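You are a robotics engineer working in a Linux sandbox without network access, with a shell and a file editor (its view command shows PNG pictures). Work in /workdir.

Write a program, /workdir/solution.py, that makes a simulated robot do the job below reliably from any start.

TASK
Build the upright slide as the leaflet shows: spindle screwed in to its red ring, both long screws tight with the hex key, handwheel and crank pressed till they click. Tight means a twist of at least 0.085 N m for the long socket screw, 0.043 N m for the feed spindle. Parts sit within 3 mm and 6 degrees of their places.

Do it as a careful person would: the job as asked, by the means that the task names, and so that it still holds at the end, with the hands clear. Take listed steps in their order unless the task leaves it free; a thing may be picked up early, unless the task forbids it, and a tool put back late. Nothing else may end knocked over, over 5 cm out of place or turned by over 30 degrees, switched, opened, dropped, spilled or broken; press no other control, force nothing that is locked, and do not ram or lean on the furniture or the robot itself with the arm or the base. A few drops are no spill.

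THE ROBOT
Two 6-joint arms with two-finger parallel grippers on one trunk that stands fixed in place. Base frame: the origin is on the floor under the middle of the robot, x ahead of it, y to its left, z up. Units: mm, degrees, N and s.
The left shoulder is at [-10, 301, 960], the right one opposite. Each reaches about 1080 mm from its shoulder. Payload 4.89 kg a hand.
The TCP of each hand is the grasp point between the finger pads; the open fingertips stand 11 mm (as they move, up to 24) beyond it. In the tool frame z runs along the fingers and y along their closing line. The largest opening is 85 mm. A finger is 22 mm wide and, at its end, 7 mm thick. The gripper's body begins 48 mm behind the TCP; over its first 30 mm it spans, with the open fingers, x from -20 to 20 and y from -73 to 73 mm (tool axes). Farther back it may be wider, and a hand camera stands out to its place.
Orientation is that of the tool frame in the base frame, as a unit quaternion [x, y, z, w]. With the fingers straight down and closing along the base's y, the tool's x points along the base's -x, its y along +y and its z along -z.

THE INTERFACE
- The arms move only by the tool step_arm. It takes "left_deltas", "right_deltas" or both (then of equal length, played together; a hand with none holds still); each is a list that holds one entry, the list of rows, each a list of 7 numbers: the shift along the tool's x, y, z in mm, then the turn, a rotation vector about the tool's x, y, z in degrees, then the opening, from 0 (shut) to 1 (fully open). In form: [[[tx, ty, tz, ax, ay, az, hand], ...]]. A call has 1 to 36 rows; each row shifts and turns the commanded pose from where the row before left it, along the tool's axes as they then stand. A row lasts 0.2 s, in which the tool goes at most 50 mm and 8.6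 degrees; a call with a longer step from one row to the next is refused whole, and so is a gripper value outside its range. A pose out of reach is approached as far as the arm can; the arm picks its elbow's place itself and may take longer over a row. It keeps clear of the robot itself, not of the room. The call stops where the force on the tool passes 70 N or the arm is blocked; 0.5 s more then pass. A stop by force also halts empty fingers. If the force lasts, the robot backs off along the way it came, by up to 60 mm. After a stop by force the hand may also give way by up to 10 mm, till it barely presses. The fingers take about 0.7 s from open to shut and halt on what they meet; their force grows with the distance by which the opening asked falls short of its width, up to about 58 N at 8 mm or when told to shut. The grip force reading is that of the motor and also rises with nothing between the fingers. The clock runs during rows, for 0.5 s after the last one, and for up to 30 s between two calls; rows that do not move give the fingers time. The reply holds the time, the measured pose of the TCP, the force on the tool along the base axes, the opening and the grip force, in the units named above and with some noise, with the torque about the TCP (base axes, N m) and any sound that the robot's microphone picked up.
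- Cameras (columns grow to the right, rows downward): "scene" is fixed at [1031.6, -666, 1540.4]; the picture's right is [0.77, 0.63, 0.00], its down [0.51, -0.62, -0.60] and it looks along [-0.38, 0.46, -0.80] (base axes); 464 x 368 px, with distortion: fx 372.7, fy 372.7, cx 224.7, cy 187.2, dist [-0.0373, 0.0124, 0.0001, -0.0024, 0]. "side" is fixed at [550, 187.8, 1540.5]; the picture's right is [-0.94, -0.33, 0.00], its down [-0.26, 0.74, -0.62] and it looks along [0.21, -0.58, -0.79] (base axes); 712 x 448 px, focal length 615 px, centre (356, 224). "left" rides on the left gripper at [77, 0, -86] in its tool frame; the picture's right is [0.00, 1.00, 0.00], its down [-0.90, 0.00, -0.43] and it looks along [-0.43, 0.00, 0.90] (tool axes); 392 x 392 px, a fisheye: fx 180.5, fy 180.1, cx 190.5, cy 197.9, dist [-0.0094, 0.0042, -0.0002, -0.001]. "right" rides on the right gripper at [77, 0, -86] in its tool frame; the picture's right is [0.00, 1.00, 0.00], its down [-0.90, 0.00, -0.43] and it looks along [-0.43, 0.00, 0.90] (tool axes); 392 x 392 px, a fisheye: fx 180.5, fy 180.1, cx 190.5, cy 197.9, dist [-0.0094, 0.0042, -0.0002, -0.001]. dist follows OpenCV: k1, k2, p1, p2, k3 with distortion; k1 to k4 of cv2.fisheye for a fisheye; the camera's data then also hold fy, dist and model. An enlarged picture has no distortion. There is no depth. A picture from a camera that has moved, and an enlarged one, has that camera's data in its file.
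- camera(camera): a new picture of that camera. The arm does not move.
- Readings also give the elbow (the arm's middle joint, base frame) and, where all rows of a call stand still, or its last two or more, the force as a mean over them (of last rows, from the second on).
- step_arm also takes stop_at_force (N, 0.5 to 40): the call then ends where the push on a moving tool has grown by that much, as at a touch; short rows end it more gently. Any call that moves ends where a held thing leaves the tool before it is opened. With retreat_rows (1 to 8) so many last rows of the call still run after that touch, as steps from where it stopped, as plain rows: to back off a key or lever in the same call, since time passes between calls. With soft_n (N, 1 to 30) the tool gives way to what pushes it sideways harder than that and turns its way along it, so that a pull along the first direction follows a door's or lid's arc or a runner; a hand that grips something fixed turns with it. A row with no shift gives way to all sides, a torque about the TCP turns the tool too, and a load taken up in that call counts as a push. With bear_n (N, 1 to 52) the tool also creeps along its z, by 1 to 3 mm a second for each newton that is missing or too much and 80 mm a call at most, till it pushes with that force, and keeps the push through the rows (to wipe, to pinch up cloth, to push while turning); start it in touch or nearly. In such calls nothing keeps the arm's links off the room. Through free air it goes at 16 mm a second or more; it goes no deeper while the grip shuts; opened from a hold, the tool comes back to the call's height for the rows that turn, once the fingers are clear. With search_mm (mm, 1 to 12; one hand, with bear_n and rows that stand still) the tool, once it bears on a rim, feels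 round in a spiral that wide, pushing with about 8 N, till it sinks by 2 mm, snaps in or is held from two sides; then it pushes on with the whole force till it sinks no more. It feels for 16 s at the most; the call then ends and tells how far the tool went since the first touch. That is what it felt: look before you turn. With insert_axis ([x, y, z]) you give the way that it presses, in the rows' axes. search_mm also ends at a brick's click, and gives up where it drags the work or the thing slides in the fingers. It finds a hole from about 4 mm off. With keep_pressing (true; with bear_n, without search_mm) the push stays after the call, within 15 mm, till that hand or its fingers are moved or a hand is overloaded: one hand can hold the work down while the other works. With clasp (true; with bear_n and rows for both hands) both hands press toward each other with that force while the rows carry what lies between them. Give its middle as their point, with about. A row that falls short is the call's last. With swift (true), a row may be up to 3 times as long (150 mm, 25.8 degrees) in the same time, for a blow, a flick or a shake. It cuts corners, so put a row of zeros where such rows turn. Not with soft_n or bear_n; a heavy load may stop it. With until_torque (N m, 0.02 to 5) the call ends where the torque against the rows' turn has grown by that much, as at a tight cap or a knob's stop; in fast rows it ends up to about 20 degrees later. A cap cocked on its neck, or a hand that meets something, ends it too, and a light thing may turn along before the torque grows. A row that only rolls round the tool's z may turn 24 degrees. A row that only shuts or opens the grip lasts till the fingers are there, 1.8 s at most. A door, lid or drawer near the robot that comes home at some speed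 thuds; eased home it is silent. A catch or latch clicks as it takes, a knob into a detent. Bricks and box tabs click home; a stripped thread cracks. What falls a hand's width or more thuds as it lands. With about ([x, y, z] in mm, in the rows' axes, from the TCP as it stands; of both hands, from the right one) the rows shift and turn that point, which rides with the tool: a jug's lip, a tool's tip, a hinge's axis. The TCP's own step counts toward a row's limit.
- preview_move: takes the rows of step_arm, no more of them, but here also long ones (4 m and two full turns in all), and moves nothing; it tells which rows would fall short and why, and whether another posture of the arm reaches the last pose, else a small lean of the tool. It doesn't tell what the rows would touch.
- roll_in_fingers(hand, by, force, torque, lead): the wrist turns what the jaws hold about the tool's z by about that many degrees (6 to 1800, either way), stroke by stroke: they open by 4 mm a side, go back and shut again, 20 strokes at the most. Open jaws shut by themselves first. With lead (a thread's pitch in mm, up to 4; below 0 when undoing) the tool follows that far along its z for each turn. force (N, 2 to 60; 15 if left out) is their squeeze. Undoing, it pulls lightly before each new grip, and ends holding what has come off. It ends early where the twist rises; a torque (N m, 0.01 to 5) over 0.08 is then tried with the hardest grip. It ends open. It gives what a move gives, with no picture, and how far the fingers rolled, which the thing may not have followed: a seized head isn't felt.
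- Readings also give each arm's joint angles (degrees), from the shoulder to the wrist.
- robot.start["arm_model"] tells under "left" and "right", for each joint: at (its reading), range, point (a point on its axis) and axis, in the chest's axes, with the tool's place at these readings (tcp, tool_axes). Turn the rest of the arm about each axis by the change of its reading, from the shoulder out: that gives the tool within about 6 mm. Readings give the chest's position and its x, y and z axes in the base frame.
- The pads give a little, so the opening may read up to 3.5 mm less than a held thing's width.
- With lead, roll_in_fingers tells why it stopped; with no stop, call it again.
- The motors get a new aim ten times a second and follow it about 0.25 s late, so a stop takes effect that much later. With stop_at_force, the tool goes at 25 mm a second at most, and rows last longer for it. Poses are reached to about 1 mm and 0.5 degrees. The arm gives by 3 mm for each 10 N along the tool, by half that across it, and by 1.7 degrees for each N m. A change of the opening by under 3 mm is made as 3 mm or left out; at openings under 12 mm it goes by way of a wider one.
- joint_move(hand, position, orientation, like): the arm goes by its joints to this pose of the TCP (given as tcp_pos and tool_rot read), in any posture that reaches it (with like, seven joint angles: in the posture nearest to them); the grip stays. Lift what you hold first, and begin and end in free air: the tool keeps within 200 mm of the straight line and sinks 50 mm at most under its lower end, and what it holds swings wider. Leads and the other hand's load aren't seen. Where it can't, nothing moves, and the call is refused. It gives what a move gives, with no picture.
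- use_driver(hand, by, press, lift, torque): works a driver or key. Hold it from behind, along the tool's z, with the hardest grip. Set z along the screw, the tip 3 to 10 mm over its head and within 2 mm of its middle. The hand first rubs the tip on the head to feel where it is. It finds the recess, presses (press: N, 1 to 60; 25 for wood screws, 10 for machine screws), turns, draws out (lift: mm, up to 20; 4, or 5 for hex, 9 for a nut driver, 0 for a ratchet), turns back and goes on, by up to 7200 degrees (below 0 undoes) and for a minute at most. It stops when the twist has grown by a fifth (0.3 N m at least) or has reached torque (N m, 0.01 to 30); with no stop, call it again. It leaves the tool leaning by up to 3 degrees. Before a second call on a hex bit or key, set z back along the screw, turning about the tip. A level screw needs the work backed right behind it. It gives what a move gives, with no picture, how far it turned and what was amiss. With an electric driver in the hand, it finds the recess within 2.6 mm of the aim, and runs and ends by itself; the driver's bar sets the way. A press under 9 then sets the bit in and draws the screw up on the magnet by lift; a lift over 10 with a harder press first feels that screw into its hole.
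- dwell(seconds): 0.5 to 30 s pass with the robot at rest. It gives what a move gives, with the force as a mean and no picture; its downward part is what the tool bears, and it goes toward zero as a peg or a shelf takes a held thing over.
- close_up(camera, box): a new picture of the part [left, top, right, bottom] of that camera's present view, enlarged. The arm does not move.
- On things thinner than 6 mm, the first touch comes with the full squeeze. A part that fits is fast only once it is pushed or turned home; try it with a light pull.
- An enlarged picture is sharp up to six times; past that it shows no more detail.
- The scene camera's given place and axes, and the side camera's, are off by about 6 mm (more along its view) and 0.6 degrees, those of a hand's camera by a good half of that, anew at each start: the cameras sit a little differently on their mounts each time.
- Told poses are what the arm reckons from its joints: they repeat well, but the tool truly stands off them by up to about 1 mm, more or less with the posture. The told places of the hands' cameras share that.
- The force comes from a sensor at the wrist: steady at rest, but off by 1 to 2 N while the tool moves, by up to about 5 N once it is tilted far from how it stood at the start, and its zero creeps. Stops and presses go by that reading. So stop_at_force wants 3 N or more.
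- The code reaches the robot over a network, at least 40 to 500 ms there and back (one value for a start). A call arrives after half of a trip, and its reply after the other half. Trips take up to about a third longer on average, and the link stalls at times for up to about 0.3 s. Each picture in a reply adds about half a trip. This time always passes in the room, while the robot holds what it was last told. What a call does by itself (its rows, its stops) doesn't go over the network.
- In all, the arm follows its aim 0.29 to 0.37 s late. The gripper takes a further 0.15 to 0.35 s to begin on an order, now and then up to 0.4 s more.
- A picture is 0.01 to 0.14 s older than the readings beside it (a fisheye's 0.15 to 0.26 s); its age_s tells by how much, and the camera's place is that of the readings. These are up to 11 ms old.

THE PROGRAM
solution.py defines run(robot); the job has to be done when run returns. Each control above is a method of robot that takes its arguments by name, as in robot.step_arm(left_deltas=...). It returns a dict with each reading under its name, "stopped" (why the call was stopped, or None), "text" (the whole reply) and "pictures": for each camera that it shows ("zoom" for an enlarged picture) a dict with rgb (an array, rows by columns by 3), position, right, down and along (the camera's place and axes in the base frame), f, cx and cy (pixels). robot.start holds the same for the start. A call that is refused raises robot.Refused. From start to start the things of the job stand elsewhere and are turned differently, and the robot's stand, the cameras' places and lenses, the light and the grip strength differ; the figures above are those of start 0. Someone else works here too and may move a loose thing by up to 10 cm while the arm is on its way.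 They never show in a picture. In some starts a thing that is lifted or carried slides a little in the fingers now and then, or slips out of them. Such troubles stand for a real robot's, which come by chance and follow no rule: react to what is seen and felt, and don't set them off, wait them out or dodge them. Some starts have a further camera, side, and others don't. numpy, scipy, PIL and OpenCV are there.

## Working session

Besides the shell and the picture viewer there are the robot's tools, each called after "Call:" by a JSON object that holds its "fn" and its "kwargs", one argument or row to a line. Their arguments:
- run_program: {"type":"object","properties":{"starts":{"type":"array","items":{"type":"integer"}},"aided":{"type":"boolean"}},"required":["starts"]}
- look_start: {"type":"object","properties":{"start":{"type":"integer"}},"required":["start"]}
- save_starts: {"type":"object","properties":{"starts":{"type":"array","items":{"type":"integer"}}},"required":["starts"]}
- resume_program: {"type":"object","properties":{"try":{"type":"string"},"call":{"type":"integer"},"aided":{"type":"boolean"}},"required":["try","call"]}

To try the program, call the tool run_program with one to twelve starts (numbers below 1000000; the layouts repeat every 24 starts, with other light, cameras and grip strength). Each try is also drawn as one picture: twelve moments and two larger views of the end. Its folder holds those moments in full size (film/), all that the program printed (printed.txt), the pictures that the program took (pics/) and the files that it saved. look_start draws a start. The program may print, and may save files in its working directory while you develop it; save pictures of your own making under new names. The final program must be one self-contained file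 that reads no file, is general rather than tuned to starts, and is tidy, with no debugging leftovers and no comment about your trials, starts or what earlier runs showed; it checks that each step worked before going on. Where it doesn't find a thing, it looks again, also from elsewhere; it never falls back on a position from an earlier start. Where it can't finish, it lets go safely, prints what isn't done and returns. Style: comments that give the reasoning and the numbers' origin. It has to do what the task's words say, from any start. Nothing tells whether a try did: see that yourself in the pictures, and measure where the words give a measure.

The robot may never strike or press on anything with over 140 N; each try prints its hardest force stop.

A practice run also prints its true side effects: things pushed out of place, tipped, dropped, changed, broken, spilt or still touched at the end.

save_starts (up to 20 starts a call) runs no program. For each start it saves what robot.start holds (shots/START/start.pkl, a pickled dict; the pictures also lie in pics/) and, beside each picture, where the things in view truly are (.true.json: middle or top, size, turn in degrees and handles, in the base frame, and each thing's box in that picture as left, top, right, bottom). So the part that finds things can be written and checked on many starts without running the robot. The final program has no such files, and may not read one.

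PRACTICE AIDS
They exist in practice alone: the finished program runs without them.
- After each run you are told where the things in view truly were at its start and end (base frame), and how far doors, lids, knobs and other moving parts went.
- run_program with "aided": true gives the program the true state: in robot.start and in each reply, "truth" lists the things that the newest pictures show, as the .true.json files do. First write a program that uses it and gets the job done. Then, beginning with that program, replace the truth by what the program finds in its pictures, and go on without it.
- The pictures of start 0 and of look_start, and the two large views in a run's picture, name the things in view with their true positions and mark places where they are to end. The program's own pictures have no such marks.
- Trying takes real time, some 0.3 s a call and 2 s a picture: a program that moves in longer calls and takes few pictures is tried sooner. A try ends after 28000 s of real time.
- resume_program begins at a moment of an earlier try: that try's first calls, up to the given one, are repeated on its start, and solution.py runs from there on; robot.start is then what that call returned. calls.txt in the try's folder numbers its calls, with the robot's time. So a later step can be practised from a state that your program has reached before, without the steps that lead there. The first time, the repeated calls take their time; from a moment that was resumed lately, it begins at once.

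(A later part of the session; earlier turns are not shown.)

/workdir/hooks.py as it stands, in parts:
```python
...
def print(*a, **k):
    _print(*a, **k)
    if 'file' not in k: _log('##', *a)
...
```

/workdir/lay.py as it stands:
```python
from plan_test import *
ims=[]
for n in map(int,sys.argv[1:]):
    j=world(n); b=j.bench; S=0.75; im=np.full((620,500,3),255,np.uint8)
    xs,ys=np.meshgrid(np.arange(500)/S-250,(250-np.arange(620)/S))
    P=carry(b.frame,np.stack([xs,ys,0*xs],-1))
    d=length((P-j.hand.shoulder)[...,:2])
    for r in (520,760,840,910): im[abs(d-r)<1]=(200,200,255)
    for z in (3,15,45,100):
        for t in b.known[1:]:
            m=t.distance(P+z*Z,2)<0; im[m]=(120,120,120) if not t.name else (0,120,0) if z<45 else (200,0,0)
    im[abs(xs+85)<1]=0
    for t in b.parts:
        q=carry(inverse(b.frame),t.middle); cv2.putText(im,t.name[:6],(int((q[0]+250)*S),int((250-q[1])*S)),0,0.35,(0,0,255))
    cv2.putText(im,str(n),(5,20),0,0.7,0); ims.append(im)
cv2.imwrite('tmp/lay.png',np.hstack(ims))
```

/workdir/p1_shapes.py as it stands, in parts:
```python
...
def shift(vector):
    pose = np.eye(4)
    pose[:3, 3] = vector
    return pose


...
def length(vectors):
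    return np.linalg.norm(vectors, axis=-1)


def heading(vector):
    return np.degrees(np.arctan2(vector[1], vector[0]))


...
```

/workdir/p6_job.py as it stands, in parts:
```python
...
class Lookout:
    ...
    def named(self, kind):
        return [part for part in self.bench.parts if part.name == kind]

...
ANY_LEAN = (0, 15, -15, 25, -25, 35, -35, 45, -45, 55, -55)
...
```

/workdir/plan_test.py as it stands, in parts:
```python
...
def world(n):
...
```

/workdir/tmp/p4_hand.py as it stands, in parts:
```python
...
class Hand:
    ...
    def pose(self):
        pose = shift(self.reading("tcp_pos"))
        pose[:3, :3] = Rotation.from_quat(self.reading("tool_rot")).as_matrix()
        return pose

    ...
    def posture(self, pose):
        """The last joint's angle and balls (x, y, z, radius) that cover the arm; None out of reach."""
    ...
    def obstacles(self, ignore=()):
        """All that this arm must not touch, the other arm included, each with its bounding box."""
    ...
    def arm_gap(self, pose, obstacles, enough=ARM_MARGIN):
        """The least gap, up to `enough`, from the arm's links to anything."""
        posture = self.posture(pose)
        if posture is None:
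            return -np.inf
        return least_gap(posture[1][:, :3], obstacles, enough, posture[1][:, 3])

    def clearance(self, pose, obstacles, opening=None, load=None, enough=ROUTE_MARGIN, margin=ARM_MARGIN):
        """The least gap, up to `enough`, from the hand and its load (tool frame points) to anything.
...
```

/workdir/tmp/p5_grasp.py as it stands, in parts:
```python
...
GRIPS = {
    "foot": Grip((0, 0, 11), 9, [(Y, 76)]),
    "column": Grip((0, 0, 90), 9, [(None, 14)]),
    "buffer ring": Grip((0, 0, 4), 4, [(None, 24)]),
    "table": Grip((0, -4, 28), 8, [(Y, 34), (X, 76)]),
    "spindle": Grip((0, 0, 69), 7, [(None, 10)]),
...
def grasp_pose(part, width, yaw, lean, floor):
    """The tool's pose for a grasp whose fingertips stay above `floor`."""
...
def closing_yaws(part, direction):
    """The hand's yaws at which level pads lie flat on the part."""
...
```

```bash
cd /workdir && cat p2_vision.py p3_bench.py
```

```text
# ----------------------------------------------------------------------------------- vision

def camera_pose(data):
    pose = np.eye(4)
    pose[:3] = np.array([data["right"], data["down"], data["along"], data["position"]], float).T
    return pose


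def project(lens, pose, points):
    """Pixels of points, for a camera with these lens data at this pose."""
    local = carry(inverse(pose), points)
    off_axis = length(local[..., :2]) + 1e-9
    if lens.get("model") == "fisheye":
        radius = np.arctan2(off_axis, local[..., 2])
    else:
        radius = np.minimum(off_axis / np.maximum(local[..., 2], 1e-6), 20)
    k1, k2 = lens.get("dist", (0, 0))[:2]
    scale = radius * (1 + k1 * radius ** 2 + k2 * radius ** 4) / off_axis
    focal = np.array([lens["f"], lens.get("fy", lens["f"])])
    return local[..., :2] * scale[..., None] * focal + [lens["cx"], lens["cy"]]


def sample(image, pixels):
    """The image at an array of pixels; zero outside it."""
    flat = pixels.reshape(-1, 2).astype(np.float32)
    rows = np.resize(flat, (-(-len(flat) // 1024), 1024, 2))  # OpenCV limits a map's sides
    values = cv2.remap(image, rows, None, cv2.INTER_LINEAR)
    return values.reshape(-1, *image.shape[2:])[:len(flat)].reshape(pixels.shape[:-1] + image.shape[2:])


def smooth(image, sigma):
    return cv2.GaussianBlur(image, (0, 0), sigma)


def edge_map(tone, blur):
    """Edge direction as a doubled angle, about 1 long on any clear edge, light or dark.

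    Doubling makes an edge count the same whichever side is brighter, as shiny parts need.
    """
    soft = smooth(tone, blur)
    dx, dy = (cv2.Sobel(soft, cv2.CV_32F, *order, scale=1 / 8) for order in ((1, 0), (0, 1)))
    energy = (dx * dx + dy * dy).sum(-1)
    grain = 3 * np.median(energy) + (0.012 / blur) ** 2
    doubled = np.dstack([(dx * dx - dy * dy).sum(-1), 2 * (dx * dy).sum(-1)])
    return doubled / (0.5 * energy + smooth(energy, 1.5 * blur) + grain)[..., None]


class Picture:
    """A picture with its camera's pose and the things that may block the view."""

    def __init__(self, data, pose=None, tool=None, blockers=()):
        self.lens, self.tool, self.blockers = data, tool, list(blockers)
        self.pose = camera_pose(data) if pose is None else pose
        # On a log scale, black parts show their edges as well as bright ones do.
        self.tone = np.log(np.asarray(data["rgb"], np.float32) + 8)
        self.edge_maps = {}

    @property
    def eye(self):
        return self.pose[:3, 3]

    def project(self, points):
        return project(self.lens, self.pose, points)

    def behind(self, things):
        """The same picture with more things that may block the view."""
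        picture = copy.copy(self)
        picture.blockers = self.blockers + list(things)
        return picture

    def ray(self, pixels):
        """The directions of pixels of an enlarged picture."""
        across = (pixels - [self.lens["cx"], self.lens["cy"]]) / self.lens["f"]
        return across @ self.pose[:3, :2].T + self.pose[:3, 2]

    def holds(self, pixels, margin=3):
        return ((pixels > margin) & (pixels < np.array(self.tone.shape[1::-1]) - 1 - margin)).all(-1)

    def colours(self):
        """Log ratios green/red and green/blue and log brightness, all relative to the green mat.

        Set against the mat, they depend neither on the light nor on the camera's colour cast.
        """
        colours = smooth(self.tone, 0.8) @ np.float32([[-1, 0, 0], [1, 1, 1], [0, -1, 0]])
        mat = (colours[..., 0] > 0.27) & (colours[..., 1] > 0.04)
        return colours - (np.median(colours[mat], 0) if mat.any() else np.float32([0.4, 0.2, 4.3]))

    def unblocked(self):
        """1 where an enlarged picture shows the room and 0 where it shows the hand and its load."""
        size = np.array(self.tone.shape[1::-1])
        pixels = (np.stack(np.meshgrid(range(50), range(50)), -1) + 0.5) * size / 50
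        points = self.eye + self.ray(pixels)[..., None, :] * np.arange(40, 240, 6)[:, None]
        hidden = np.zeros((50, 50), bool)
        for thing in self.blockers:
            hidden |= (thing.distance(points, within=4) < 3).any(-1)
        return cv2.resize(np.float32(~hidden), size)

    def likeness(self, colour, points):
        """How nearly each point shows this colour, from 0 to 1; 0 where it can't be seen."""
        mean, spread = np.float32(colour)
        image = np.exp(-(((self.colours - mean) / spread) ** 2).sum(-1) / 2)
        return sample(np.minimum(1.5 * image, 1) * self.unblocked, self.project(points))

    def edge_strength(self, pixels, normals, blur):
        """How well the picture shows an edge with this normal at each pixel, up to about 1."""
        if blur not in self.edge_maps:
            self.edge_maps[blur] = edge_map(self.tone, blur)
        nx, ny = normals[..., 0], normals[..., 1]
        doubled = sample(self.edge_maps[blur], pixels)
        return doubled[..., 0] * (nx * nx - ny * ny) + doubled[..., 1] * 2 * nx * ny


# One way in which a thing may be off: a shift along the axis or, with a pivot, a turn about it.
Play = namedtuple("Play", "axis span pivot", defaults=[None])
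Match = namedtuple("Match", "pose quality amounts")


def displaced(pose, plays, amounts):
    for play, amount in zip(plays, amounts):
        step = shift(play.axis * amount) if play.pivot is None else turn(play.axis, amount, play.pivot)
        pose = step @ pose
    return pose


def flat_play(middle, reach, yaw=0.0):
    """The plays of a thing that rests on a level face; turns come first, so the pivot holds."""
    return [Play(Z, yaw, np.array(middle))] * (yaw > 0) + [Play(X, reach), Play(Y, reach)]


class Outline:
    """The edges of a thing that a picture should show, and how they move with its plays."""

    def __init__(self, picture, itself, plays, amounts):
        self.picture, self.start, self.plays = picture, itself.pose, plays
        shape, here = itself.shape, displaced(itself.pose, plays, amounts)
        spacing = length(shape.high - shape.low) / 90
        points, tangents = shape.edges(carry(inverse(here), picture.eye), spacing)
        world = carry(here, points)
        rays = world - picture.eye
        end_on = length(np.cross(tangents @ here[:3, :3].T, rays)) < 0.2 * length(rays)
        keep = picture.holds(picture.project(world)) & ~end_on
        if keep.any():
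            others = [thing for thing in picture.blockers if thing is not itself]
            keep[keep] = in_sight(world[keep], picture.eye, [Thing(shape, here), *others])
        self.points, self.tangents = points[keep], tangents[keep]

    def at(self, amounts):
        """Pixels, their normals, and the pixels' motion per unit of each play."""
        def pixels(points, change=0):
            return self.picture.project(carry(displaced(self.start, self.plays, amounts + change), points))
        base = pixels(self.points)
        along = pixels(self.points + 0.1 * self.tangents) - base
        normals = along[:, ::-1] * [1, -1] / (length(along)[:, None] + 1e-9)
        motion = [(pixels(self.points, 0.1 * unit) - base) / 0.1 for unit in np.eye(len(amounts))]
        return base, normals, np.stack(motion, -1)


def match(picture, thing, plays):
    """Moves a thing within its plays until its edges lie on the picture's.

    A grid search on blurred edges proposes places, least squares refines each, and the one with
    the greatest share of its edges in the picture wins: that share is the quality.
    """
    spans, nothing = np.array([play.span for play in plays], float), np.zeros(len(plays))
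    outline = Outline(picture, thing, plays, nothing)
    if len(outline.points) < 20:
        return Match(thing.pose, 0.0, nothing)
    pixels, normals, motion = outline.at(nothing)
    reach = spans * np.sqrt((motion ** 2).sum(1).mean(0))
    for blur in (1.5, 2.2, 3.3, 5, 7.5):
        counts = 2 * np.round(reach / (1.3 * blur)).astype(int) + 1
        if counts.prod() < 12000:
            break
    axes = [np.linspace(-span, span, n) if n > 1 else [0.0] for span, n in zip(spans, counts)]
    grid = np.stack(np.meshgrid(*axes, indexing="ij"), -1)
    few = np.random.default_rng(0).permutation(len(pixels))[:160]
    trial = pixels[few] + np.tensordot(grid, motion[few], ([-1], [-1]))
    score = picture.edge_strength(trial, normals[few], blur).mean(-1)
    peaks = score == ndimage.maximum_filter(score, 3)
    results = []
    for amounts in grid[peaks][np.argsort(-score[peaks])[:4]]:
        outline = Outline(picture, thing, plays, amounts)
        if len(outline.points) >= 20:
            results.append(refine(outline, amounts, spans, blur))
    return max(results, key=lambda result: result.quality, default=Match(thing.pose, 0.0, nothing))


def refine(outline, amounts, spans, first_blur):
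    """Pulls each edge point toward the nearest strong edge across it, at ever finer blur."""
    picture = outline.picture
    for blur in [blur for blur in (7.5, 5, 3.3, 2.2, 1.5, 1, 1) if blur <= first_blur]:
        offsets = np.linspace(-2.5, 2.5, 21) * blur
        for _ in range(2):
            pixels, normals, motion = outline.at(amounts)
            across = pixels[:, None] + normals[:, None] * offsets[:, None]
            strength = picture.edge_strength(across, normals[:, None], blur)
            best = (strength * np.exp(-(offsets / blur) ** 2 / 18)).argmax(1)
            miss, height = offsets[best], np.clip(strength.max(1), 0, 1)
            slope, change = np.einsum("ni,nik->nk", normals, motion), np.zeros(len(amounts))
            for _ in range(4):
                weight = height ** 2 / (1 + ((miss - slope @ change) / (0.7 * blur)) ** 2)
                # Errors of the model are shared by its points, so they count as 20 measurements.
                weight *= 20 / len(weight) / blur ** 2
                prior = np.diag((2 / spans) ** 2)
                change = np.linalg.solve(slope.T * weight @ slope + prior,
                                         slope.T * weight @ miss - prior @ amounts)
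            amounts = amounts + change
    pixels, normals, _ = outline.at(amounts)
    near = pixels[:, None] + normals[:, None] * np.array([-0.8, 0, 0.8])[:, None]
    quality = np.clip(picture.edge_strength(near, normals[:, None], 1).max(1) / 0.5, 0, 1).mean()
    return Match(displaced(outline.start, outline.plays, amounts), float(quality), amounts)


def edge_fit(picture, thing):
    """The mean strength of the picture's edges along a thing's, as it stands."""
    outline = Outline(picture, thing, [Play(X, 1)], np.zeros(1))
    if len(outline.points) == 0:
        return 0.0
    pixels, normals, _ = outline.at(np.zeros(1))
    return picture.edge_strength(pixels, normals, 1.5).mean()


def footprints(evidence, grid, shape, rest, yaws, count):
    """The poses at which a shape's footprint is best filled with evidence and set off from its
    surroundings, each with a score of up to 1.

    `evidence` runs from -1 to 1 over a regular `grid` of points, whose columns follow the base's
    x and whose rows its y.  `rest` sets the shape down on z = 0, about the origin.
    """
    cell = grid[0, 1, 0] - grid[0, 0, 0]
    thing = Thing(shape, rest)
    half = int(length(thing.corners()[:, :2]).max() / cell) + 4
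    steps = np.arange(-half, half + 1) * cell
    heights = np.linspace(0, thing.corners()[:, 2].max(), 7)
    gap = thing.distance(np.stack(np.meshgrid(steps, steps, heights), -1), 4 * cell).min(-1)
    inside, around = gap < 0, (gap > cell / 2) & (gap < 3.5 * cell)
    template = np.float32(inside / inside.sum() - around / around.sum()) / 2
    scores = []
    for yaw in yaws:
        turned = cv2.warpAffine(template, cv2.getRotationMatrix2D((half, half), -yaw, 1), template.shape)
        scores.append(cv2.filter2D(np.float32(evidence), -1, turned, borderType=cv2.BORDER_CONSTANT))
    best, which = np.max(scores, 0), np.argmax(scores, 0)
    peaks = np.argwhere(best == ndimage.maximum_filter(best, half))
    peaks = sorted(map(tuple, peaks), key=lambda peak: -best[peak])[:count]
    return [(best[peak], upright(grid[peak], yaws[which[peak]]) @ rest) for peak in peaks]


def level_grid(middle, reach, cell):
    steps = np.arange(-reach, reach, cell)
    return np.stack(np.meshgrid(steps, steps, [0.0]), -1)[:, :, 0] + middle


# ------------------------------------------------------------------------------------ bench

# Colours as Picture.colours gives them: the mean and the spread seen across pictures.
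MAT = ((0, 0, 0), (0.1, 0.1, 0.8))
WOOD = ((-0.8, 0.14, -0.4), (0.25, 0.15, 0.5))
WHITE = ((-0.38, -0.14, 0.7), (0.12, 0.1, 0.5))
BLACK = ((-0.39, -0.13, -1.0), (0.14, 0.12, 0.5))
STEEL = ((-0.33, -0.12, 0.3), (0.15, 0.12, 0.9))
LABEL = ((-0.38, -0.12, 0.3), (0.14, 0.12, 0.7))
FOOT_FLANK = ((-0.1, -0.3, -0.5), (0.1, 0.12, 0.6))
COLOURS = {
    "foot": ((-0.13, -0.34, -0.1), (0.1, 0.1, 0.5)),
    "buffer ring": ((-1.7, -0.2, -1.0), (0.5, 0.2, 0.6)),
    "thrust ring": ((-0.52, 0.39, 0.25), (0.15, 0.18, 0.6)),
    "head plate": ((-0.36, -0.2, -0.5), (0.12, 0.1, 0.35)),
    "key": ((-0.14, -0.55, -0.3), (0.15, 0.2, 0.6)),
    "table": WHITE, "collar": WHITE, "handwheel": WHITE,
    "crank": BLACK, "screw": BLACK, "column": STEEL, "spindle": STEEL,
}

# The bench's frame lies on the mat under the first column, with x along the racks, away from
# the robot.  The racks are bolted down, so once they are found, so are the bench's edges and
# all else that is fixed to it.  The sizes were measured in the hand camera's pictures.
NOMINAL_BENCH_HEIGHT = 740.0
RACKS = (Shape().box((-18, 108), (-17, 17), (0, 36)).box((-18, 108), (51, 85), (0, 36))
         .holes([0, 45], 104, 3.2, 4.1, 6.5, 7))  # with the tops of the columns that stand there
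WOODWORK = (Shape().solid((-18, 108), (-17, 17), (0, 36)).solid((-18, 108), (51, 85), (0, 36))
            .solid((-22, 152), (163, 197), (0, 22)).solid((197, 231), (213, 247), (0, 32))
            .solid((153, 187), (10, 40), (0, 12)))
RACK_HOLES = {"column": [(0, 0), (45, 0)], "spindle": [(90, 0)], "screw": [(-3, 68), (33, 68)], "key": [(91, 68)]}
RACK_MOUTHS = {"column": face(7.6), "spindle": face(5.6), "screw": face(3.6), "key": face(3.5)}
RACK_FLOOR, RACK_DEPTH = 4.0, 32.0  # the holes end this far above the mat and are this deep
LOOSE_PARTS = ("foot", "table", "handwheel", "head plate", "collar", "crank", "thrust ring",
               "buffer ring", "buffer ring")
MAT_LOW, MAT_HIGH = np.array([-85, -590]), np.array([280, 160])  # the part of it that is free
FIXTURES = (
    (Shape().solid((-85, 600), (-590, 690), (-40, 0)), np.eye(4)),  # bench top
    (WOODWORK, np.eye(4)),
    (Shape().solid((-30, 120), (-10, 10), (0, 6)).solid((-30, 120), (58, 78), (0, 6))
     .solid((-34, 164), (170, 190), (0, 6)).solid((160, 180), (-3, 53), (0, 6))
     .solid((204, 224), (200, 260), (0, 6)), np.eye(4)),  # bolted tabs
    (Shape().solid((-15, 145), (172, 188), (0, 75)).solid((198, 230), (214, 246), (0, 150))
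     .solid((-85, 280), (245, 690), (0, 60)), np.eye(4)),  # the other kit and its screwdriver
    (Shape().solid((0, 200), (-480, 690), (0, 340)), shift(287 * X) @ turn(Y, 27)),  # leaflets
    (Shape().solid((-600, 600), (-700, -585), (-700, 900)), np.eye(4)),  # wall
    (Shape().solid((-1100, -186), (-700, -480), (-700, 900)), np.eye(4)),  # door frame
)


# The pose of a part that stands in it, how deep it is, and the face to aim by.
Hole = namedtuple("Hole", "pose depth mouth")


def rack_guesses(pictures):
    """Frames at which wood on green, summed over the pictures, is laid out like the racks."""
    grid = level_grid([700, 0, NOMINAL_BENCH_HEIGHT + 25], 900, 5)
    evidence = np.mean([picture.likeness(WOOD, grid) - picture.likeness(MAT, grid)
                        for picture in pictures], 0)
    rest = shift([-100, -110, 0])
    found = footprints(evidence, grid, WOODWORK, rest, range(-90, 91, 3), 3)
    return [(score, shift(-25 * Z) @ pose) for score, pose in found]


class Bench:
    """What is known to stand on the bench."""

    def __init__(self):
        self.frame = None
        self.fixtures, self.parts, self.holes = [], [], {}
        self.unsurveyed = True

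    def set_frame(self, frame):
        self.frame = frame
        self.fixtures = [Thing(shape, frame @ pose) for shape, pose in FIXTURES]
        # The key's handle lies across its rack.
        self.holes = {kind: [Hole(frame @ upright([x, y, RACK_FLOOR], 90), RACK_DEPTH, RACK_MOUTHS[kind])
                             for x, y in spots] for kind, spots in RACK_HOLES.items()}
        self.parts = [Thing(SHAPES[kind], hole.pose, kind, hole)
                      for kind, holes in self.holes.items() for hole in holes]

    @property
    def height(self):
        return self.frame[2, 3]

    @property
    def things(self):
        """Until every loose part has been seen, the tallest of them might lie anywhere."""
        anywhere = Shape().solid(*zip(MAT_LOW, MAT_HIGH), (0, SHAPES["table"].high[2]))
        return self.known + [Thing(anywhere, self.frame)] * self.unsurveyed

    @property
    def known(self):
        return self.fixtures + self.parts

    def free_holes(self, kind):
        return [hole for hole in self.holes[kind] if all(part.hole is not hole for part in self.parts)]

    def gap(self, thing, pose, enough=40.0):
        """The least distance that a thing at this pose has from the mat's edges and other things."""
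        points = carry(pose, thing.shape.surface(12))
        local = carry(inverse(self.frame), points)[:, :2]
        others = [other for other in self.known[1:] if other is not thing]
        return min((local - MAT_LOW).min(), *[other.distance(points, enough).min() for other in others])

    def room(self, spots, ignore=()):
        """How far points on the mat are from its near edges and from all known things, up to 120."""
        points = np.stack([spots * [1, 1, 0] + (self.height + z) * Z for z in (3, 10)])
        gaps = [other.distance(points, 120).min(0) for other in self.known[1:] if other not in ignore]
        return np.min([*gaps, (carry(inverse(self.frame), spots)[..., :2] - MAT_LOW).min(-1)], 0)

    def recognise(self, pictures, kind, rests, instead_of=()):
        """The likeliest place in any picture of a part lying in one of these ways, or None.

        Its colour and footprint propose places, and its edges decide between them.
        """
        shape, proposals = SHAPES[kind], []
        others = [other for other in self.known if other not in instead_of]
        for picture, rest in itertools.product(pictures, rests):
            top = Thing(shape, rest).corners()[:, 2].max()
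            ray = picture.ray(np.array(picture.tone.shape[1::-1]) / 2)
            grid = level_grid(picture.eye + ray * (self.height + 0.8 * top - picture.eye[2]) / ray[2], 230, 2)
            evidence = 2 * picture.likeness(COLOURS[kind], grid) - 1
            yaws = [0] if kind in ROUND_PARTS and rest[2, 2] > 0.99 else range(0, 360, 10)
            for score, pose in footprints(evidence, grid, shape, rest, yaws, 4):
                thing = Thing(shape, shift(-0.8 * top * Z) @ pose, kind)
                if (score > 0.2 and self.room(thing.middle, instead_of) > 3
                        and in_sight(thing.middle[None], picture.eye, others).all()):
                    proposals.append((score, picture, thing))
        best, best_score = None, 0.15
        for score, picture, thing in sorted(proposals, key=lambda proposal: -proposal[0])[:5]:
            found = match_lying(picture.behind(others), thing, 9, 12, either_way=True)
            if found.quality > 0.6 and score * found.quality > best_score:
                best, best_score = Thing(shape, found.pose, kind), score * found.quality
        return best


def match_lying(picture, part, reach, yaw, either_way=False):
    """Matches a part that lies on the mat, if need be also turned end for end."""
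    if part.name in ROUND_PARTS and part.pose[2, 2] > 0.99:
        return match(picture, part, flat_play(part.middle, reach))
    twin = Thing(part.shape, turn(Z, 180, part.middle) @ part.pose)
    return max((match(picture, thing, flat_play(part.middle, reach, yaw)) for thing in (part, twin)[:1 + either_way]),
               key=lambda found: found.quality)
```

```bash
cd /workdir && cat mock.py && cat mockall.sh && cat hooks.py && cat build.sh && cat dbg2.py && cat plan_test.py
```

```text
"""runs the whole program on a kinematic stand-in: true places, perfect matches"""
import sys
import dv
from dv import *
from plan_test import names
G=dv.__dict__
class Mock:
    class Refused(Exception): pass
    def __init__(s,n):
        s.start=pickle.load(open(f'shots/{n}/start.pkl','rb')); s.state={k:v for k,v in s.start.items() if k!='pictures'}; s.T={}; s.t=0; s.n=0; s.width=0; s.pics=0
        for h in ('left','right'):
            T=shift(s.start[h+'_tcp_pos']); T[:3,:3]=Rotation.from_quat(s.start[h+'_tool_rot']).as_matrix(); s.T[h]=T
    def reply(s,stopped=None,text=''):
        s.n+=1
        for h,T in s.T.items(): s.state[h+'_tcp_pos']=T[:3,3].tolist(); s.state[h+'_tool_rot']=Rotation.from_matrix(T[:3,:3]).as_quat().tolist()
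        return dict(s.state,stopped=stopped,text=text,time=s.t)
    def step_arm(s,**k):
        h='left' if 'left_deltas' in k else 'right'; rows=k[h+'_deltas'][0]; assert 1<=len(rows)<=36
        for r in rows:
            assert length(r[:3])<=50 and (length(r[3:6])<=8.6 or abs(r[5])<=24 and length(r[:5])==0) and 0<=r[6]<=1,r
            D=shift(r[:3]); D[:3,:3]=Rotation.from_rotvec(r[3:6],degrees=True).as_matrix(); s.T[h]=s.T[h]@D; s.t+=0.2
            if r[6]>0: s.width=0
            s.state[h+'_gripper_width']=max(r[6]*85,s.width)
        s.t+=1
        return s.reply(text='heard: snap' if 'bear_n' in k else '')
    def close_up(s,camera,box):
        C=s.T[camera]@NOMINAL_MOUNT; s.pics+=1
        return dict(s.reply(),pictures={'zoom':dict(rgb=np.zeros((8,8,3),np.uint8),right=C[:3,0],down=C[:3,1],along=C[:3,2],position=C[:3,3],f=500,cx=4,cy=4)})
    def roll_in_fingers(s,hand,**k):
        s.T[hand]=shift(-9*Z)@s.T[hand]; s.width=0; s.state[hand+'_gripper_width']=18; s.t+=140; return s.reply('the twist rose')
    def use_driver(s,hand,**k):
        s.T[hand]=shift(-15*Z)@s.T[hand]@turn(Z,0); s.t+=160; return s.reply('the twist has grown','turned: 2100')
def simulate(n,verbose=False):
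    r=Mock(n); out=[]
    G['match']=lambda pic,thing,plays:Match(thing.pose,0.9,np.zeros(len(plays))); G['edge_fit']=lambda p,t:0
    o,ex,ey=rackframe(n); G['rack_guesses']=lambda p:[(1,upright(o,heading(ex)))]
    Hand.calibrate=lambda s,si,a,height_error:a
    Picture.likeness=lambda s,c,p:np.float32([c is G['LABEL']])
    todo=[t for t in truth(n) if t['name'] in names]
    def recognise(s,pics,kind,rests,instead_of=()):
        t=next((t for t in todo if names[t['name']]==kind),None)
        if t is None: return Thing(SHAPES[kind],s.frame@shift([150,-330,0])@resting(kind,90*(kind=='crank')),kind)
        todo.remove(t); return Thing(SHAPES[kind],upright([*t['centre'][:2],740],t['yaw']+{'crank':-90,'foot':180}.get(kind,0))@resting(kind,90*(kind=='crank')),kind)
    Bench.recognise=recognise
    def lower(s,distance,force,step=3,**o):
        f=sys._getframe(1); who=f.f_code.co_name
        if who=='lower_onto' and f.f_locals['is_rest']: s.line(shift(-(distance-9)*Z)@s.pose,step); return True
        if who in('touch','set_down'): s.line(shift(-(12 if who=='touch' else 10)*Z)@s.pose,step); return True
        s.line(shift(-distance*Z)@s.pose,step)
        if who=='pick':
            r.width=f.f_locals['grasp'].width; g=f.f_locals['grasp']; lean=round(np.degrees(np.arccos(-g.pose[2,2])))
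            if sys._getframe(2).f_code.co_name!='fetch' or lean>20: out.append(f"{sys._getframe(2).f_code.co_name} {f.f_locals['part'].name} {lean}")
        return False
    Hand.lower=lower
    def drive(s,screw,bottom):
        h=s.hand; ob=h.obstacles(); p=s.stroke_start(carry(screw.pose,screw.shape.high*Z)-10*Z); h.line(p)
        g=min(h.clearance(p@turn(Z,a),ob,margin=5) for a in range(0,325,20))
        if g<8: out.append(f'drive gap {g:.0f}')
        h.roll(300); screw.pose=shift(-6*Z)@screw.pose; r.t+=90
    Job.drive=drive
    look=Hand.look
    def looked(s,point,*a,**k):
        p=look(s,point,*a,**k); tilt=np.degrees(np.arccos((p.eye-point)[2]/length(p.eye-point))); who=sys._getframe(1)
        if tilt>10 and who.f_code.co_name in('aim','inspect'): out.append(f"{who.f_code.co_name}:{getattr(who.f_locals.get('part') or s.held,'name','')}@{tilt:.0f}")
        return p
    Hand.look=looked
    G['print']=lambda *a:out.append('>>'+' '.join(map(str,a)))
    t0=time.time()
    try: run(r)
    finally: Hand.look=look
    print(n,*out,f'{r.n} calls {r.pics} pics {r.t:.0f}s cpu {time.time()-t0:.0f}',sep=' | ',flush=True)
if __name__=='__main__':
    for n in (map(int,sys.argv[1:]) if sys.argv[1:] else range(24)): simulate(n)
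#!/bin/bash
cd /workdir; python3 mock.py 0 2 4 6 8 10 12 14 16 18 20 22 > tmp/m1.txt 2>&1 & python3 mock.py 1 3 5 7 9 11 13 15 17 19 21 23 > tmp/m2.txt 2>&1; wait
cat tmp/m1.txt tmp/m2.txt | sort -n | sed -e 's/>>Not done: \([^;]*\);[^|]*/NOT DONE \1 /' -e 's/>>The upright slide is built./OK/' | python3 -c "
import sys,itertools
for l in sys.stdin: print(' | '.join(k for k,_ in itertools.groupby(l.rstrip().split(' | '))))"


# ---- development hooks (never part of the final program)
import pickle as _pk, time as _time, traceback as _tb, sys as _sys
_LOG = open('log.txt', 'w'); _N = [0]; _R = {}; _KEEP = []
np.set_printoptions(precision=2, suppress=True, linewidth=220)
def _log(*a):
    print(f"[{_R.get('t', 0):6.1f}|{_R.get('n', 0):3d}]", *a, file=_LOG); _LOG.flush()
_print = print
def print(*a, **k):
    _print(*a, **k)
    if 'file' not in k: _log('##', *a)
class _Robot:
    def __init__(s, r): s._r = r; s.start = r.start; s.Refused = r.Refused
    def __getattr__(s, name):
        def f(**k):
            r = getattr(s._r, name)(**k); _R['n'] = _R.get('n', 0) + 1; _R['t'] = r.get('time', _R.get('t', 0))
            if r.get('truth'): _R['truth'] = r['truth']
            h = _R.get('hand')
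            if h and name not in ('close_up', 'camera') and (set(k) - {h + '_deltas'} or r['stopped'] or 'heard' in r['text']):
                _log('   ', name, {a: b for a, b in k.items() if 'deltas' not in a and a != 'hand'}, r[h + '_tcp_pos'], 'F', r[h + '_ft_force'], 'T', r[h + '_torque'], 'w', r[h + '_gripper_width'], (r['stopped'] or '')[:70],
                     *[l for l in r['text'].split('\n') if not l.startswith(('left', 'right', 'time', 'chest', 'stopped'))])
            return r
        return f
def _truth(p):
    T = [t for t in _R.get('truth', []) if 'centre' in t]
    if not T: return ''
    t = min(T, key=lambda t: length(np.array(t['centre']) - p))
    return f"truth {t['name']} {np.array(t['centre']) - p} tilt {t.get('tilt')}" if length(np.array(t['centre']) - p) < 15 else ''
_match = match
def match(picture, thing, plays):
    m = _match(picture, thing, plays); who = _sys._getframe(1).f_code.co_name
    if who == '<genexpr>' or who == 'match_lying':
        f = _sys._getframe(1)
        while f.f_code.co_name in ('<genexpr>', 'match_lying'): f = f.f_back
        who = f.f_code.co_name
    if who in ('recognise', 'sight'): return m
    _N[0] += 1; name = thing.name or 'face'
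    _log(f"  match{_N[0]} {who} {name} q{m.quality:.2f}", m.amounts, m.pose[:3, 3], _truth(Thing(thing.shape, m.pose).middle) if thing.name else '')
    try:
        was = thing.pose; thing.pose = m.pose; o = Outline(picture, thing, [Play(X, 1)], np.zeros(1)); thing.pose = was
        im = (255 * (np.asarray(picture.lens['rgb']) / 255.) ** 0.7).astype(np.uint8)
        if len(o.points):
            px, n, _ = o.at(np.zeros(1))
            for p, st in zip(px, picture.edge_strength(px, n, 1)): cv2.circle(im, tuple(int(v) for v in np.round(p)), 0, (255, 255, 0) if st > 0.25 else (255, 0, 255), -1)
        cv2.putText(im, f"{_N[0]} {who} {name} {m.quality:.2f}", (3, 14), 0, 0.5, (255, 255, 255))
        cv2.imwrite(f'm{_N[0]:03d}.jpg', im[..., ::-1], [1, 92])
        sh = lambda s: next((k for k, v in SHAPES.items() if v is s), None) or vars(s)
        _pk.dump(dict(who=who, lens=picture.lens, pose=picture.pose, tool=picture.tool, name=thing.name, shape=vars(thing.shape), start=was, found=m.pose, plays=[tuple(p) for p in plays],
                      blockers=[(vars(b.shape), b.pose) for b in picture.blockers if b is not thing]), open(f'm{_N[0]:03d}.pkl', 'wb'))
    except Exception: _log(_tb.format_exc())
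    return m
def _wrap(cls, name, show=lambda s, a, r: r):
    old = getattr(cls, name)
    def new(s, *a, **k):
        if cls is Job and s.hand: _R['hand'] = s.hand.name
        t = _time.process_time()
        try: r = old(s, *a, **k)
        except Setback as e: _log(name, 'RAISED', e); raise
        _log(name, show(s, a, r), f'cpu {_time.process_time() - t:.1f}'); return r
    setattr(cls, name, new)
def _p(T): return None if T is None else f"{T[:3, 3]} z{T[:3, 2]} yaw {heading(-T[:3, 0]):.0f}"
_wrap(Job, 'pick', lambda s, a, r: (a[0].name, _p(a[1].pose), a[1].opening, 'w', s.hand.width, 'hold', _p(s.hand.hold)))
_wrap(Job, 'survey', lambda s, a, r: [(p.name, p.middle.round().tolist()) for p in s.bench.parts if not p.hole and p not in s.built])
_wrap(Job, 'lower_onto', lambda s, a, r: ('miss', s.hand.held.position - a[0][:3, 3]))
_wrap(Hand, 'touch'); _wrap(Job, 'relocate', lambda s, a, r: (a[0].name, a[0].middle)); _wrap(Job, 'stand', lambda s, a, r: (a[0].name, a[0].middle))
_wrap(Job, 'attempt', lambda s, a, r: ('=======', getattr(a[0], 'func', a[0]).__name__, [x[:2] for x in getattr(a[0], 'args', ())[:1]], r))
_wrap(Job, 'read_label', lambda s, a, r: heading(a[0].pose[:3, 0]))
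_wrap(Hand, 'calibrate', lambda s, a, r: ((inverse(NOMINAL_MOUNT) @ s.mount)[:3, 3], rotation_between(NOMINAL_MOUNT, s.mount), r[0, 2] - 104))
_wrap(Hand, 'measure_hold', lambda s, a, r: (r, _p(s.hold)))
_wrap(Hand, 'look', lambda s, a, r: f"tilt {np.degrees(np.arccos((r.eye - a[0])[2] / length(r.eye - a[0]))):.0f} dist {length(r.eye - a[0]):.0f} f {r.lens['f']:.0f}")
_settle, _follow = Hand.settle, Hand.follow
def _s(s, goal, point=(0, 0, 0), **k):
    out = []
    def note(): out.append(f"{carry(goal, point) - carry(s.pose, point)} {length(rotation_between(s.pose, goal)):.2f}")
    def f(*a, **kw): r = _follow(s, *a, **kw); note(); return r
    note(); s.follow = f
    try: _settle(s, goal, point, **k)
    finally: del s.follow; _log('  settle', *out)
Hand.settle = _s
_run = run
def run(robot):
    try: _run(_Robot(robot))
    except Exception: _log(_tb.format_exc()); raise
#!/bin/bash
cd /workdir; cat p1_shapes.py p2_vision.py p3_bench.py p4_hand.py p5_grasp.py p6_job.py "$@" > solution.py; python3 -m py_compile solution.py
from mock import *
import traceback
def why(s,p,load,opening=None,ignore=()):
    sys.stdout.write(f"   arm {s.arm_gap(p,s.obstacles(ignore)):.0f}")
    ob=s.obstacles(ignore); gs=[s.clearance(p,([t],lo[None],hi[None]),opening,load=load) for t,lo,hi in zip(*ob)]; i=int(np.argmin(gs))
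    sys.stdout.write(f'   {p[:3,3].round()} {p[:3,2].round(2)} dist {length((p[:3,3]-s.shoulder)[:2]):.0f} gap {gs[i]:.1f} {ob[0][i].name or i}\n')
old=Hand.travel
def travel(s,b):
    if s.route(b) is None:
        for p in (s.pose,b): why(s,p,s.load())
        sys.stdout.write(' '.join(f.name for f in traceback.extract_stack()[-6:])+'\n'); raise KeyError
    return old(s,b)
Hand.travel=travel
oldp=Handler.placing
def placing(s,places,lift):
    try: return oldp(s,places,lift)
    except Setback:
        for p in places[:3]: why(s.hand,p@inverse(s.hand.hold),None,s.hand.width+8,[s.hand.held]); why(s.hand,shift(lift*Z)@p@inverse(s.hand.hold),None,s.hand.width+8,[s.hand.held])
        sys.stdout.write(' '.join(f.name for f in traceback.extract_stack()[-6:])+'\n'); raise KeyError
Handler.placing=placing
for n in sys.argv[1:]:
    try: sys.stdout.write(n+'\n'); simulate(int(n))
    except KeyError: pass
"""plans all grasps offline from the true places"""
from dv import *
np.set_printoptions(precision=0,suppress=True)
names={'slide foot':'foot','red buffer ring':'buffer ring','slide table':'table','thrust ring':'thrust ring','head plate':'head plate','graduated collar':'collar','slide handwheel':'handwheel','crank handle':'crank'}
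class R: pass
def setpose(h,T): h.reply=dict(h.reply); h.reply[h.name+'_tcp_pos']=T[:3,3]; h.reply[h.name+'_tool_rot']=Rotation.from_matrix(T[:3,:3]).as_quat()
def world(n):
    r=R(); r.start=pickle.load(open(f'shots/{n}/start.pkl','rb')); j=Job(r); o,ex,ey=rackframe(n); j.bench.set_frame(upright(o,heading(ex))); j.bench.unsurveyed=False
    mid=carry(j.bench.frame,[*(MAT_LOW+MAT_HIGH)/2,0]); j.hand=min(j.hands,key=lambda h:length(h.shoulder-mid))
    for h in j.hands: h.travel=(lambda h:lambda goal:setpose(h,goal))(h)
    j.hand.other.park()
    for t in truth(n):
        if t['name'] in names:
            k=names[t['name']]; j.bench.parts.append(Thing(SHAPES[k],upright([*t['centre'][:2],740],t['yaw']+{'crank':-90,'foot':180}.get(k,0))@resting(k,90*(k=='crank')),k))
    return j
if __name__=='__main__':
  for n in (map(int,sys.argv[1:]) if sys.argv[1:] else range(24)):
    j=world(n); out=[]; t0=time.time(); foot=j.foot; h=j.hand
    def lean(g): return round(np.degrees(np.arccos(-g.pose[2,2])))
    def pick(part,g): j.last=(part,g)
    def set_down(places):
        part,g=j.last; out.append(f'move {part.name} lean {lean(g)} w{g.width} by {length(places[0][:3,3]-part.position):.0f}'); part.pose=places[0]
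    def rack(key,spins): out.append(f'turn key {spins[0]}'); key.pose=j.bench.free_hole(key)@turn(Z,spins[0])
    j.pick=pick; j.set_down=set_down; j.rack=rack; j.inspect=j.read_label=lambda p:None
    try: j.ready_foot()
    except Setback as e: out.append(f'!!! {e}'); j.built=[foot]
    for seat in [*COLUMN_SEATS,*RING_SEATS,TABLE_SEAT,SPINDLE_SEAT,THRUST_SEAT,PLATE_SEAT,*SCREW_SEATS,Seat('key',-24,136,136,[]),COLLAR_SEAT,WHEEL_SEAT,CRANK_SEAT]:
        part=[p for p in j.named(seat.kind) if p not in j.built][0]; fall=RING_FALL*(seat.kind=='buffer ring')
        places=[foot.pose@upright([seat.x,0,seat.home+fall],s) for s in seat.spins]; lift=seat.entry-seat.home-fall+12
        try:
            j.fetch(part,places,lift); g=j.last[1]
            if lean(g) not in (0,20): out.append(f'{part.name} lean {lean(g)}')
            p=best_placing(h,part,g.hold,g.width,places,lift)
        except Setback as e: out.append(f'!!! {e}'); p=places[0]
        if seat.kind=='key': part.pose=j.bench.free_hole(part); continue
        part.pose=shift(-(fall+{'spindle':9,'screw':6,'handwheel':1.2}.get(seat.kind,0))*Z)@p
        j.built.append(part)
    print(n,h.name,*out,f'{time.time()-t0:.0f}s',sep=' | ',flush=True)
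```

```bash
cd /workdir && ./build.sh && python3 mock.py 18 21 2>&1 | tail -60; python3 lay.py 18 21
```

```text
18 | >>  setback: the table is out of reach | >>  setback: the table is out of reach | >>  setback: the table is out of reach | >>  setback: the table is out of reach | >>  setback: the table is out of reach | >>  setback: the table is out of reach | >>Not done: fitting the table; starting the spindle; screwing the spindle in; fitting the thrust ring; fitting the head plate; putting a screw in; putting a screw in; tightening a screw; tightening a screw; putting the key back; fitting the collar; fitting the handwheel; pressing the handwheel home; fitting the crank; pressing the crank home; clearing the hands | 144 calls 39 pics 249s cpu 10
21 | >>  setback: the foot is out of reach | >>  setback: the foot is out of reach | >>  setback: the foot is out of reach | >>  setback: the foot is out of reach | >>  setback: the foot is out of reach | >>  setback: the foot is out of reach | >>Not done: setting out the foot; fitting a column; fitting a column; fitting a buffer ring; fitting a buffer ring; fitting the table; starting the spindle; screwing the spindle in; fitting the thrust ring; fitting the head plate; putting a screw in; putting a screw in; tightening a screw; tightening a screw; putting the key back; fitting the collar; fitting the handwheel; pressing the handwheel home; fitting the crank; pressing the crank home; clearing the hands | 44 calls 21 pics 69s cpu 7
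```

View /workdir/tmp/lay.png

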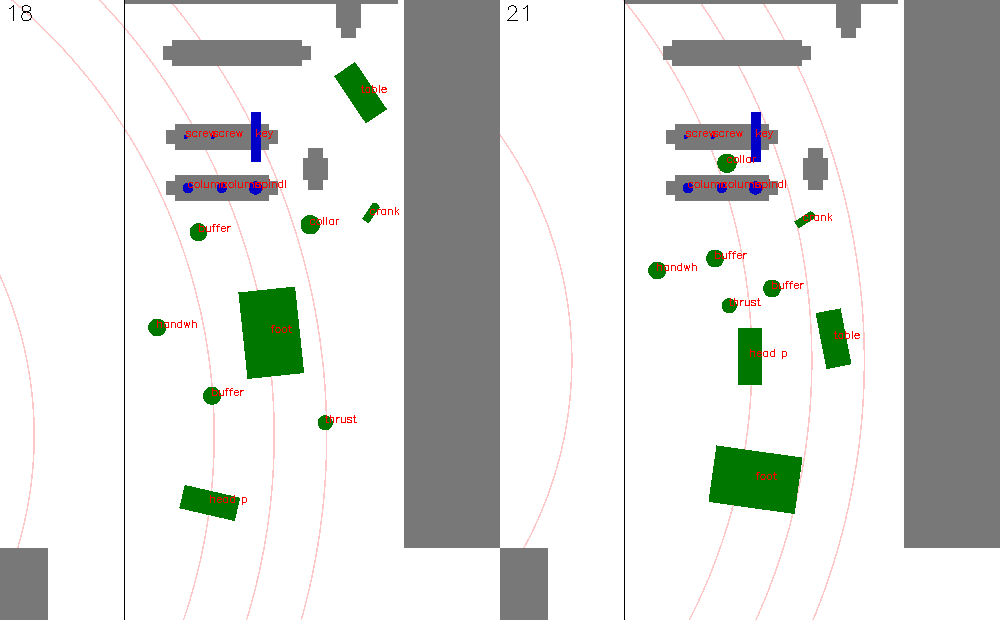

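```bash
cd /workdir && cat > d18.py <<'E'
from plan_test import *
import sys
n=int(sys.argv[1]); j=world(n); h=j.hand; part=j.named(sys.argv[2])[0]
print(h.name,h.shoulder,part.middle,length((part.middle-h.shoulder)[:2]), heading(part.pose[:3,0]), 'bench yaw',heading(j.bench.frame[:3,0]), j.bench.frame[:3,3])
ob=h.obstacles([part,j.bench.fixtures[0]]); ob2=h.obstacles([part])
for way in GRIPS[part.name].ways:
  for yaw in closing_yaws(part,way[0]):
    for lean in ANY_LEAN+(65,-65):
        p=grasp_pose(part,way[1],yaw,lean,741.2); hv=shift(25*Z)@p
        if not(h.posture(p) and h.posture(hv)): continue
        a=[h.arm_gap(p,([t],lo[None],hi[None]),60) for t,lo,hi in zip(*ob2)]; i=int(np.argmin(a))
        g=[h.clearance(p,([t],lo[None],hi[None]),min(85,way[1]+7),margin=-100) for t,lo,hi in zip(*ob2)]; k=int(np.argmin(g[1:]))+1
        print(way[1],round(yaw),lean,'arm',round(a[i],1),ob2[0][i].name or i,'hover arm',round(h.arm_gap(hv,ob2,60),1),'hand',round(g[k],1),ob2[0][k].name or k,'bench',round(g[0],1))
E
python3 d18.py 18 table; python3 d18.py 21 foot
```

```text
right [  60. -420.  960.] [1015.   37.  761.] 1058.8035747956276 124.0 bench yaw 0.0 [785. -90. 740.]
76 214 -45 arm -22.6 column hover arm 2.4 hand 11.8 3 bench 14
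76 34 45 arm -22.6 column hover arm 2.4 hand 0.4 1 bench 14
76 34 55 arm -46.1 column hover arm -43.0 hand -6.5 1 bench 5.0
76 34 65 arm -49.1 1 hover arm -41.3 hand -7.4 1 bench -17.1
right [  60. -420.  960.] [ 825. -579.  751.] 781.2509263994507 172.0 bench yaw 0.0 [ 735. -190.  740.]
76 -8 0 arm -3.6 6 hover arm -3.3 hand 14 1 bench 4.3
76 -8 15 arm -14.8 6 hover arm -14.5 hand 14 1 bench 4.2
76 -8 -15 arm 6.1 6 hover arm 6.4 hand 14 1 bench 4.2
76 -8 25 arm -22.1 6 hover arm -22.3 hand 14 1 bench 4.1
76 -8 -25 arm 11.2 6 hover arm 11.2 hand 14 1 bench 4.1
76 -8 35 arm -31.8 6 hover arm -31.8 hand 14 1 bench 3.9
76 -8 45 arm -30.7 6 hover arm -30.7 hand 14 1 bench 3.6
76 -8 55 arm -30.5 6 hover arm -30.5 hand 14 1 bench -13.0
76 -8 65 arm -32.6 6 hover arm -32.6 hand 14 1 bench -19.9
76 -188 0 arm -3.6 6 hover arm -3.3 hand 14 1 bench 4.3
76 -188 15 arm 6.1 6 hover arm 6.4 hand 14 1 bench 4.2
76 -188 -15 arm -14.8 6 hover arm -14.5 hand 14 1 bench 4.2
76 -188 -25 arm -22.1 6 hover arm -22.3 hand 14 1 bench 4.1
76 -188 -35 arm -31.8 6 hover arm -31.8 hand 14 1 bench 3.9
76 -188 -45 arm -30.7 6 hover arm -30.7 hand 14 1 bench 3.6
```

```bash
cd /workdir && ls runs | tr '\n' ' '; echo; grep -il "blocked" runs/*/*.txt; grep -ih "blocked\|RAISED" runs/02[3-5]*/log.txt | cut -c1-260 | head -40; for f in tmp/p4*; do echo $f; grep -n "ARM_MARGIN =\|(elbow, hub" $f; done
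```

```text
003_start0 004_start0 005_start0 006_start0 007_start0 008_start0 009_start0 010_start0 011_start0 012_start0 013_start0 014_start0 015_start0 016_start0 017_start0 018_start0 019_start0 020_start0 020_start1 020_start2 020_start3 021_start0 021_start10 021_start18 021_start20 021_start21 021_start5 022_start0 023_start0 023_start20 024_start0 024_start20 025_start0 025_start25 025_start26 025_start27 025_start34 025_start45 026_start0 027_start0 028_start0 
runs/025_start45/log.txt
runs/025_start45/printed.txt
[ 116.5| 64] lower_onto RAISED the column does not go home
[ 135.7| 78] lower_onto RAISED the column does not go home
[ 234.2|139] lower_onto RAISED the buffer ring does not go home
[ 259.6|152] lower_onto RAISED the buffer ring does not go home
[ 384.9|220] lower_onto RAISED the table does not go home
[ 451.5|259] lower_onto RAISED the spindle does not go home
[ 211.2|113] lower_onto RAISED the buffer ring does not go home
[ 236.2|125] lower_onto RAISED the buffer ring does not go home
[ 263.1|138] lower_onto RAISED the buffer ring does not go home
[ 290.1|151] lower_onto RAISED the buffer ring does not go home
[ 363.2|188] lower_onto RAISED the buffer ring does not go home
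[ 385.1|198] lower_onto RAISED the buffer ring does not go home
[ 673.5|293] lower_onto RAISED no clear way for the arm
[ 677.5|297] lower_onto RAISED no clear way for the arm
[ 681.4|301] lower_onto RAISED no clear way for the arm
[ 685.5|305] lower_onto RAISED no clear way for the arm
[ 689.5|309] lower_onto RAISED no clear way for the arm
[ 693.7|313] lower_onto RAISED no clear way for the arm
[  68.4| 37] survey RAISED not found: handwheel, thrust ring
[  98.4| 50] survey RAISED not found: thrust ring
[ 118.3| 63] survey RAISED not found: thrust ring
[ 139.2| 76] survey RAISED not found: thrust ring
[ 158.7| 89] survey RAISED not found: thrust ring
[ 178.9|102] survey RAISED not found: thrust ring
[2214.9|498]     step_arm {} [792.1, -549.3, 979.1] F [0.2, -0.7, -0.2] T [0.11, 0.02, 0.02] w 67.9 stopped in row 9 (right hand): the arm was blocked (forearm on somethi the right forearm leant on something, up to 77 N hardest press of base, trunk or arm so f
[2214.9|498] ##   setback: a move was stopped in row 9 (right hand): the arm was blocked (forearm on something outside); the commanded pose is now the measured one
[2216.4|499]     step_arm {} [791.2, -549.2, 999.3] F [0.0, -1.1, -0.3] T [0.16, 0.0, 0.02] w 67.9 stopped in row 2 (right hand): the arm was blocked; the commanded pose the right forearm leant on something, up to 48 N hardest press of base, trunk or arm so fa
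[2216.4|499] look RAISED a move was stopped in row 2 (right hand): the arm was blocked; the commanded pose is now the measured one
[2216.4|499] ##   setback: a move was stopped in row 2 (right hand): the arm was blocked; the commanded pose is now the measured one
[2227.0|508]     step_arm {} [791.6, -549.9, 1010.7] F [0.5, -1.1, 0.2] T [0.16, 0.08, 0.02] w 67.9 stopped in row 3 (right hand): the arm was blocked; the commanded pose the right forearm leant on something, up to 29 N hardest press of base, trunk or arm so f
[2227.0|508] ##   setback: a move was stopped in row 3 (right hand): the arm was blocked; the commanded pose is now the measured one
[2235.5|515]     step_arm {} [798.0, -552.0, 1022.0] F [0.3, -1.0, -0.4] T [0.16, 0.03, 0.03] w 67.9 stopped in row 3 (right hand): the arm was blocked; the commanded pose the right forearm leant on something, up to 21 N hardest press of base, trunk or arm so 
[2235.5|515] ##   setback: a move was stopped in row 3 (right hand): the arm was blocked; the commanded pose is now the measured one
tmp/p4_hand.py
16:ARM_MARGIN = 12  # where the arm stops; in passing, half of it will do
135:                 (elbow, hub, 56, 14), (hub, bend, 44, 5),
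```

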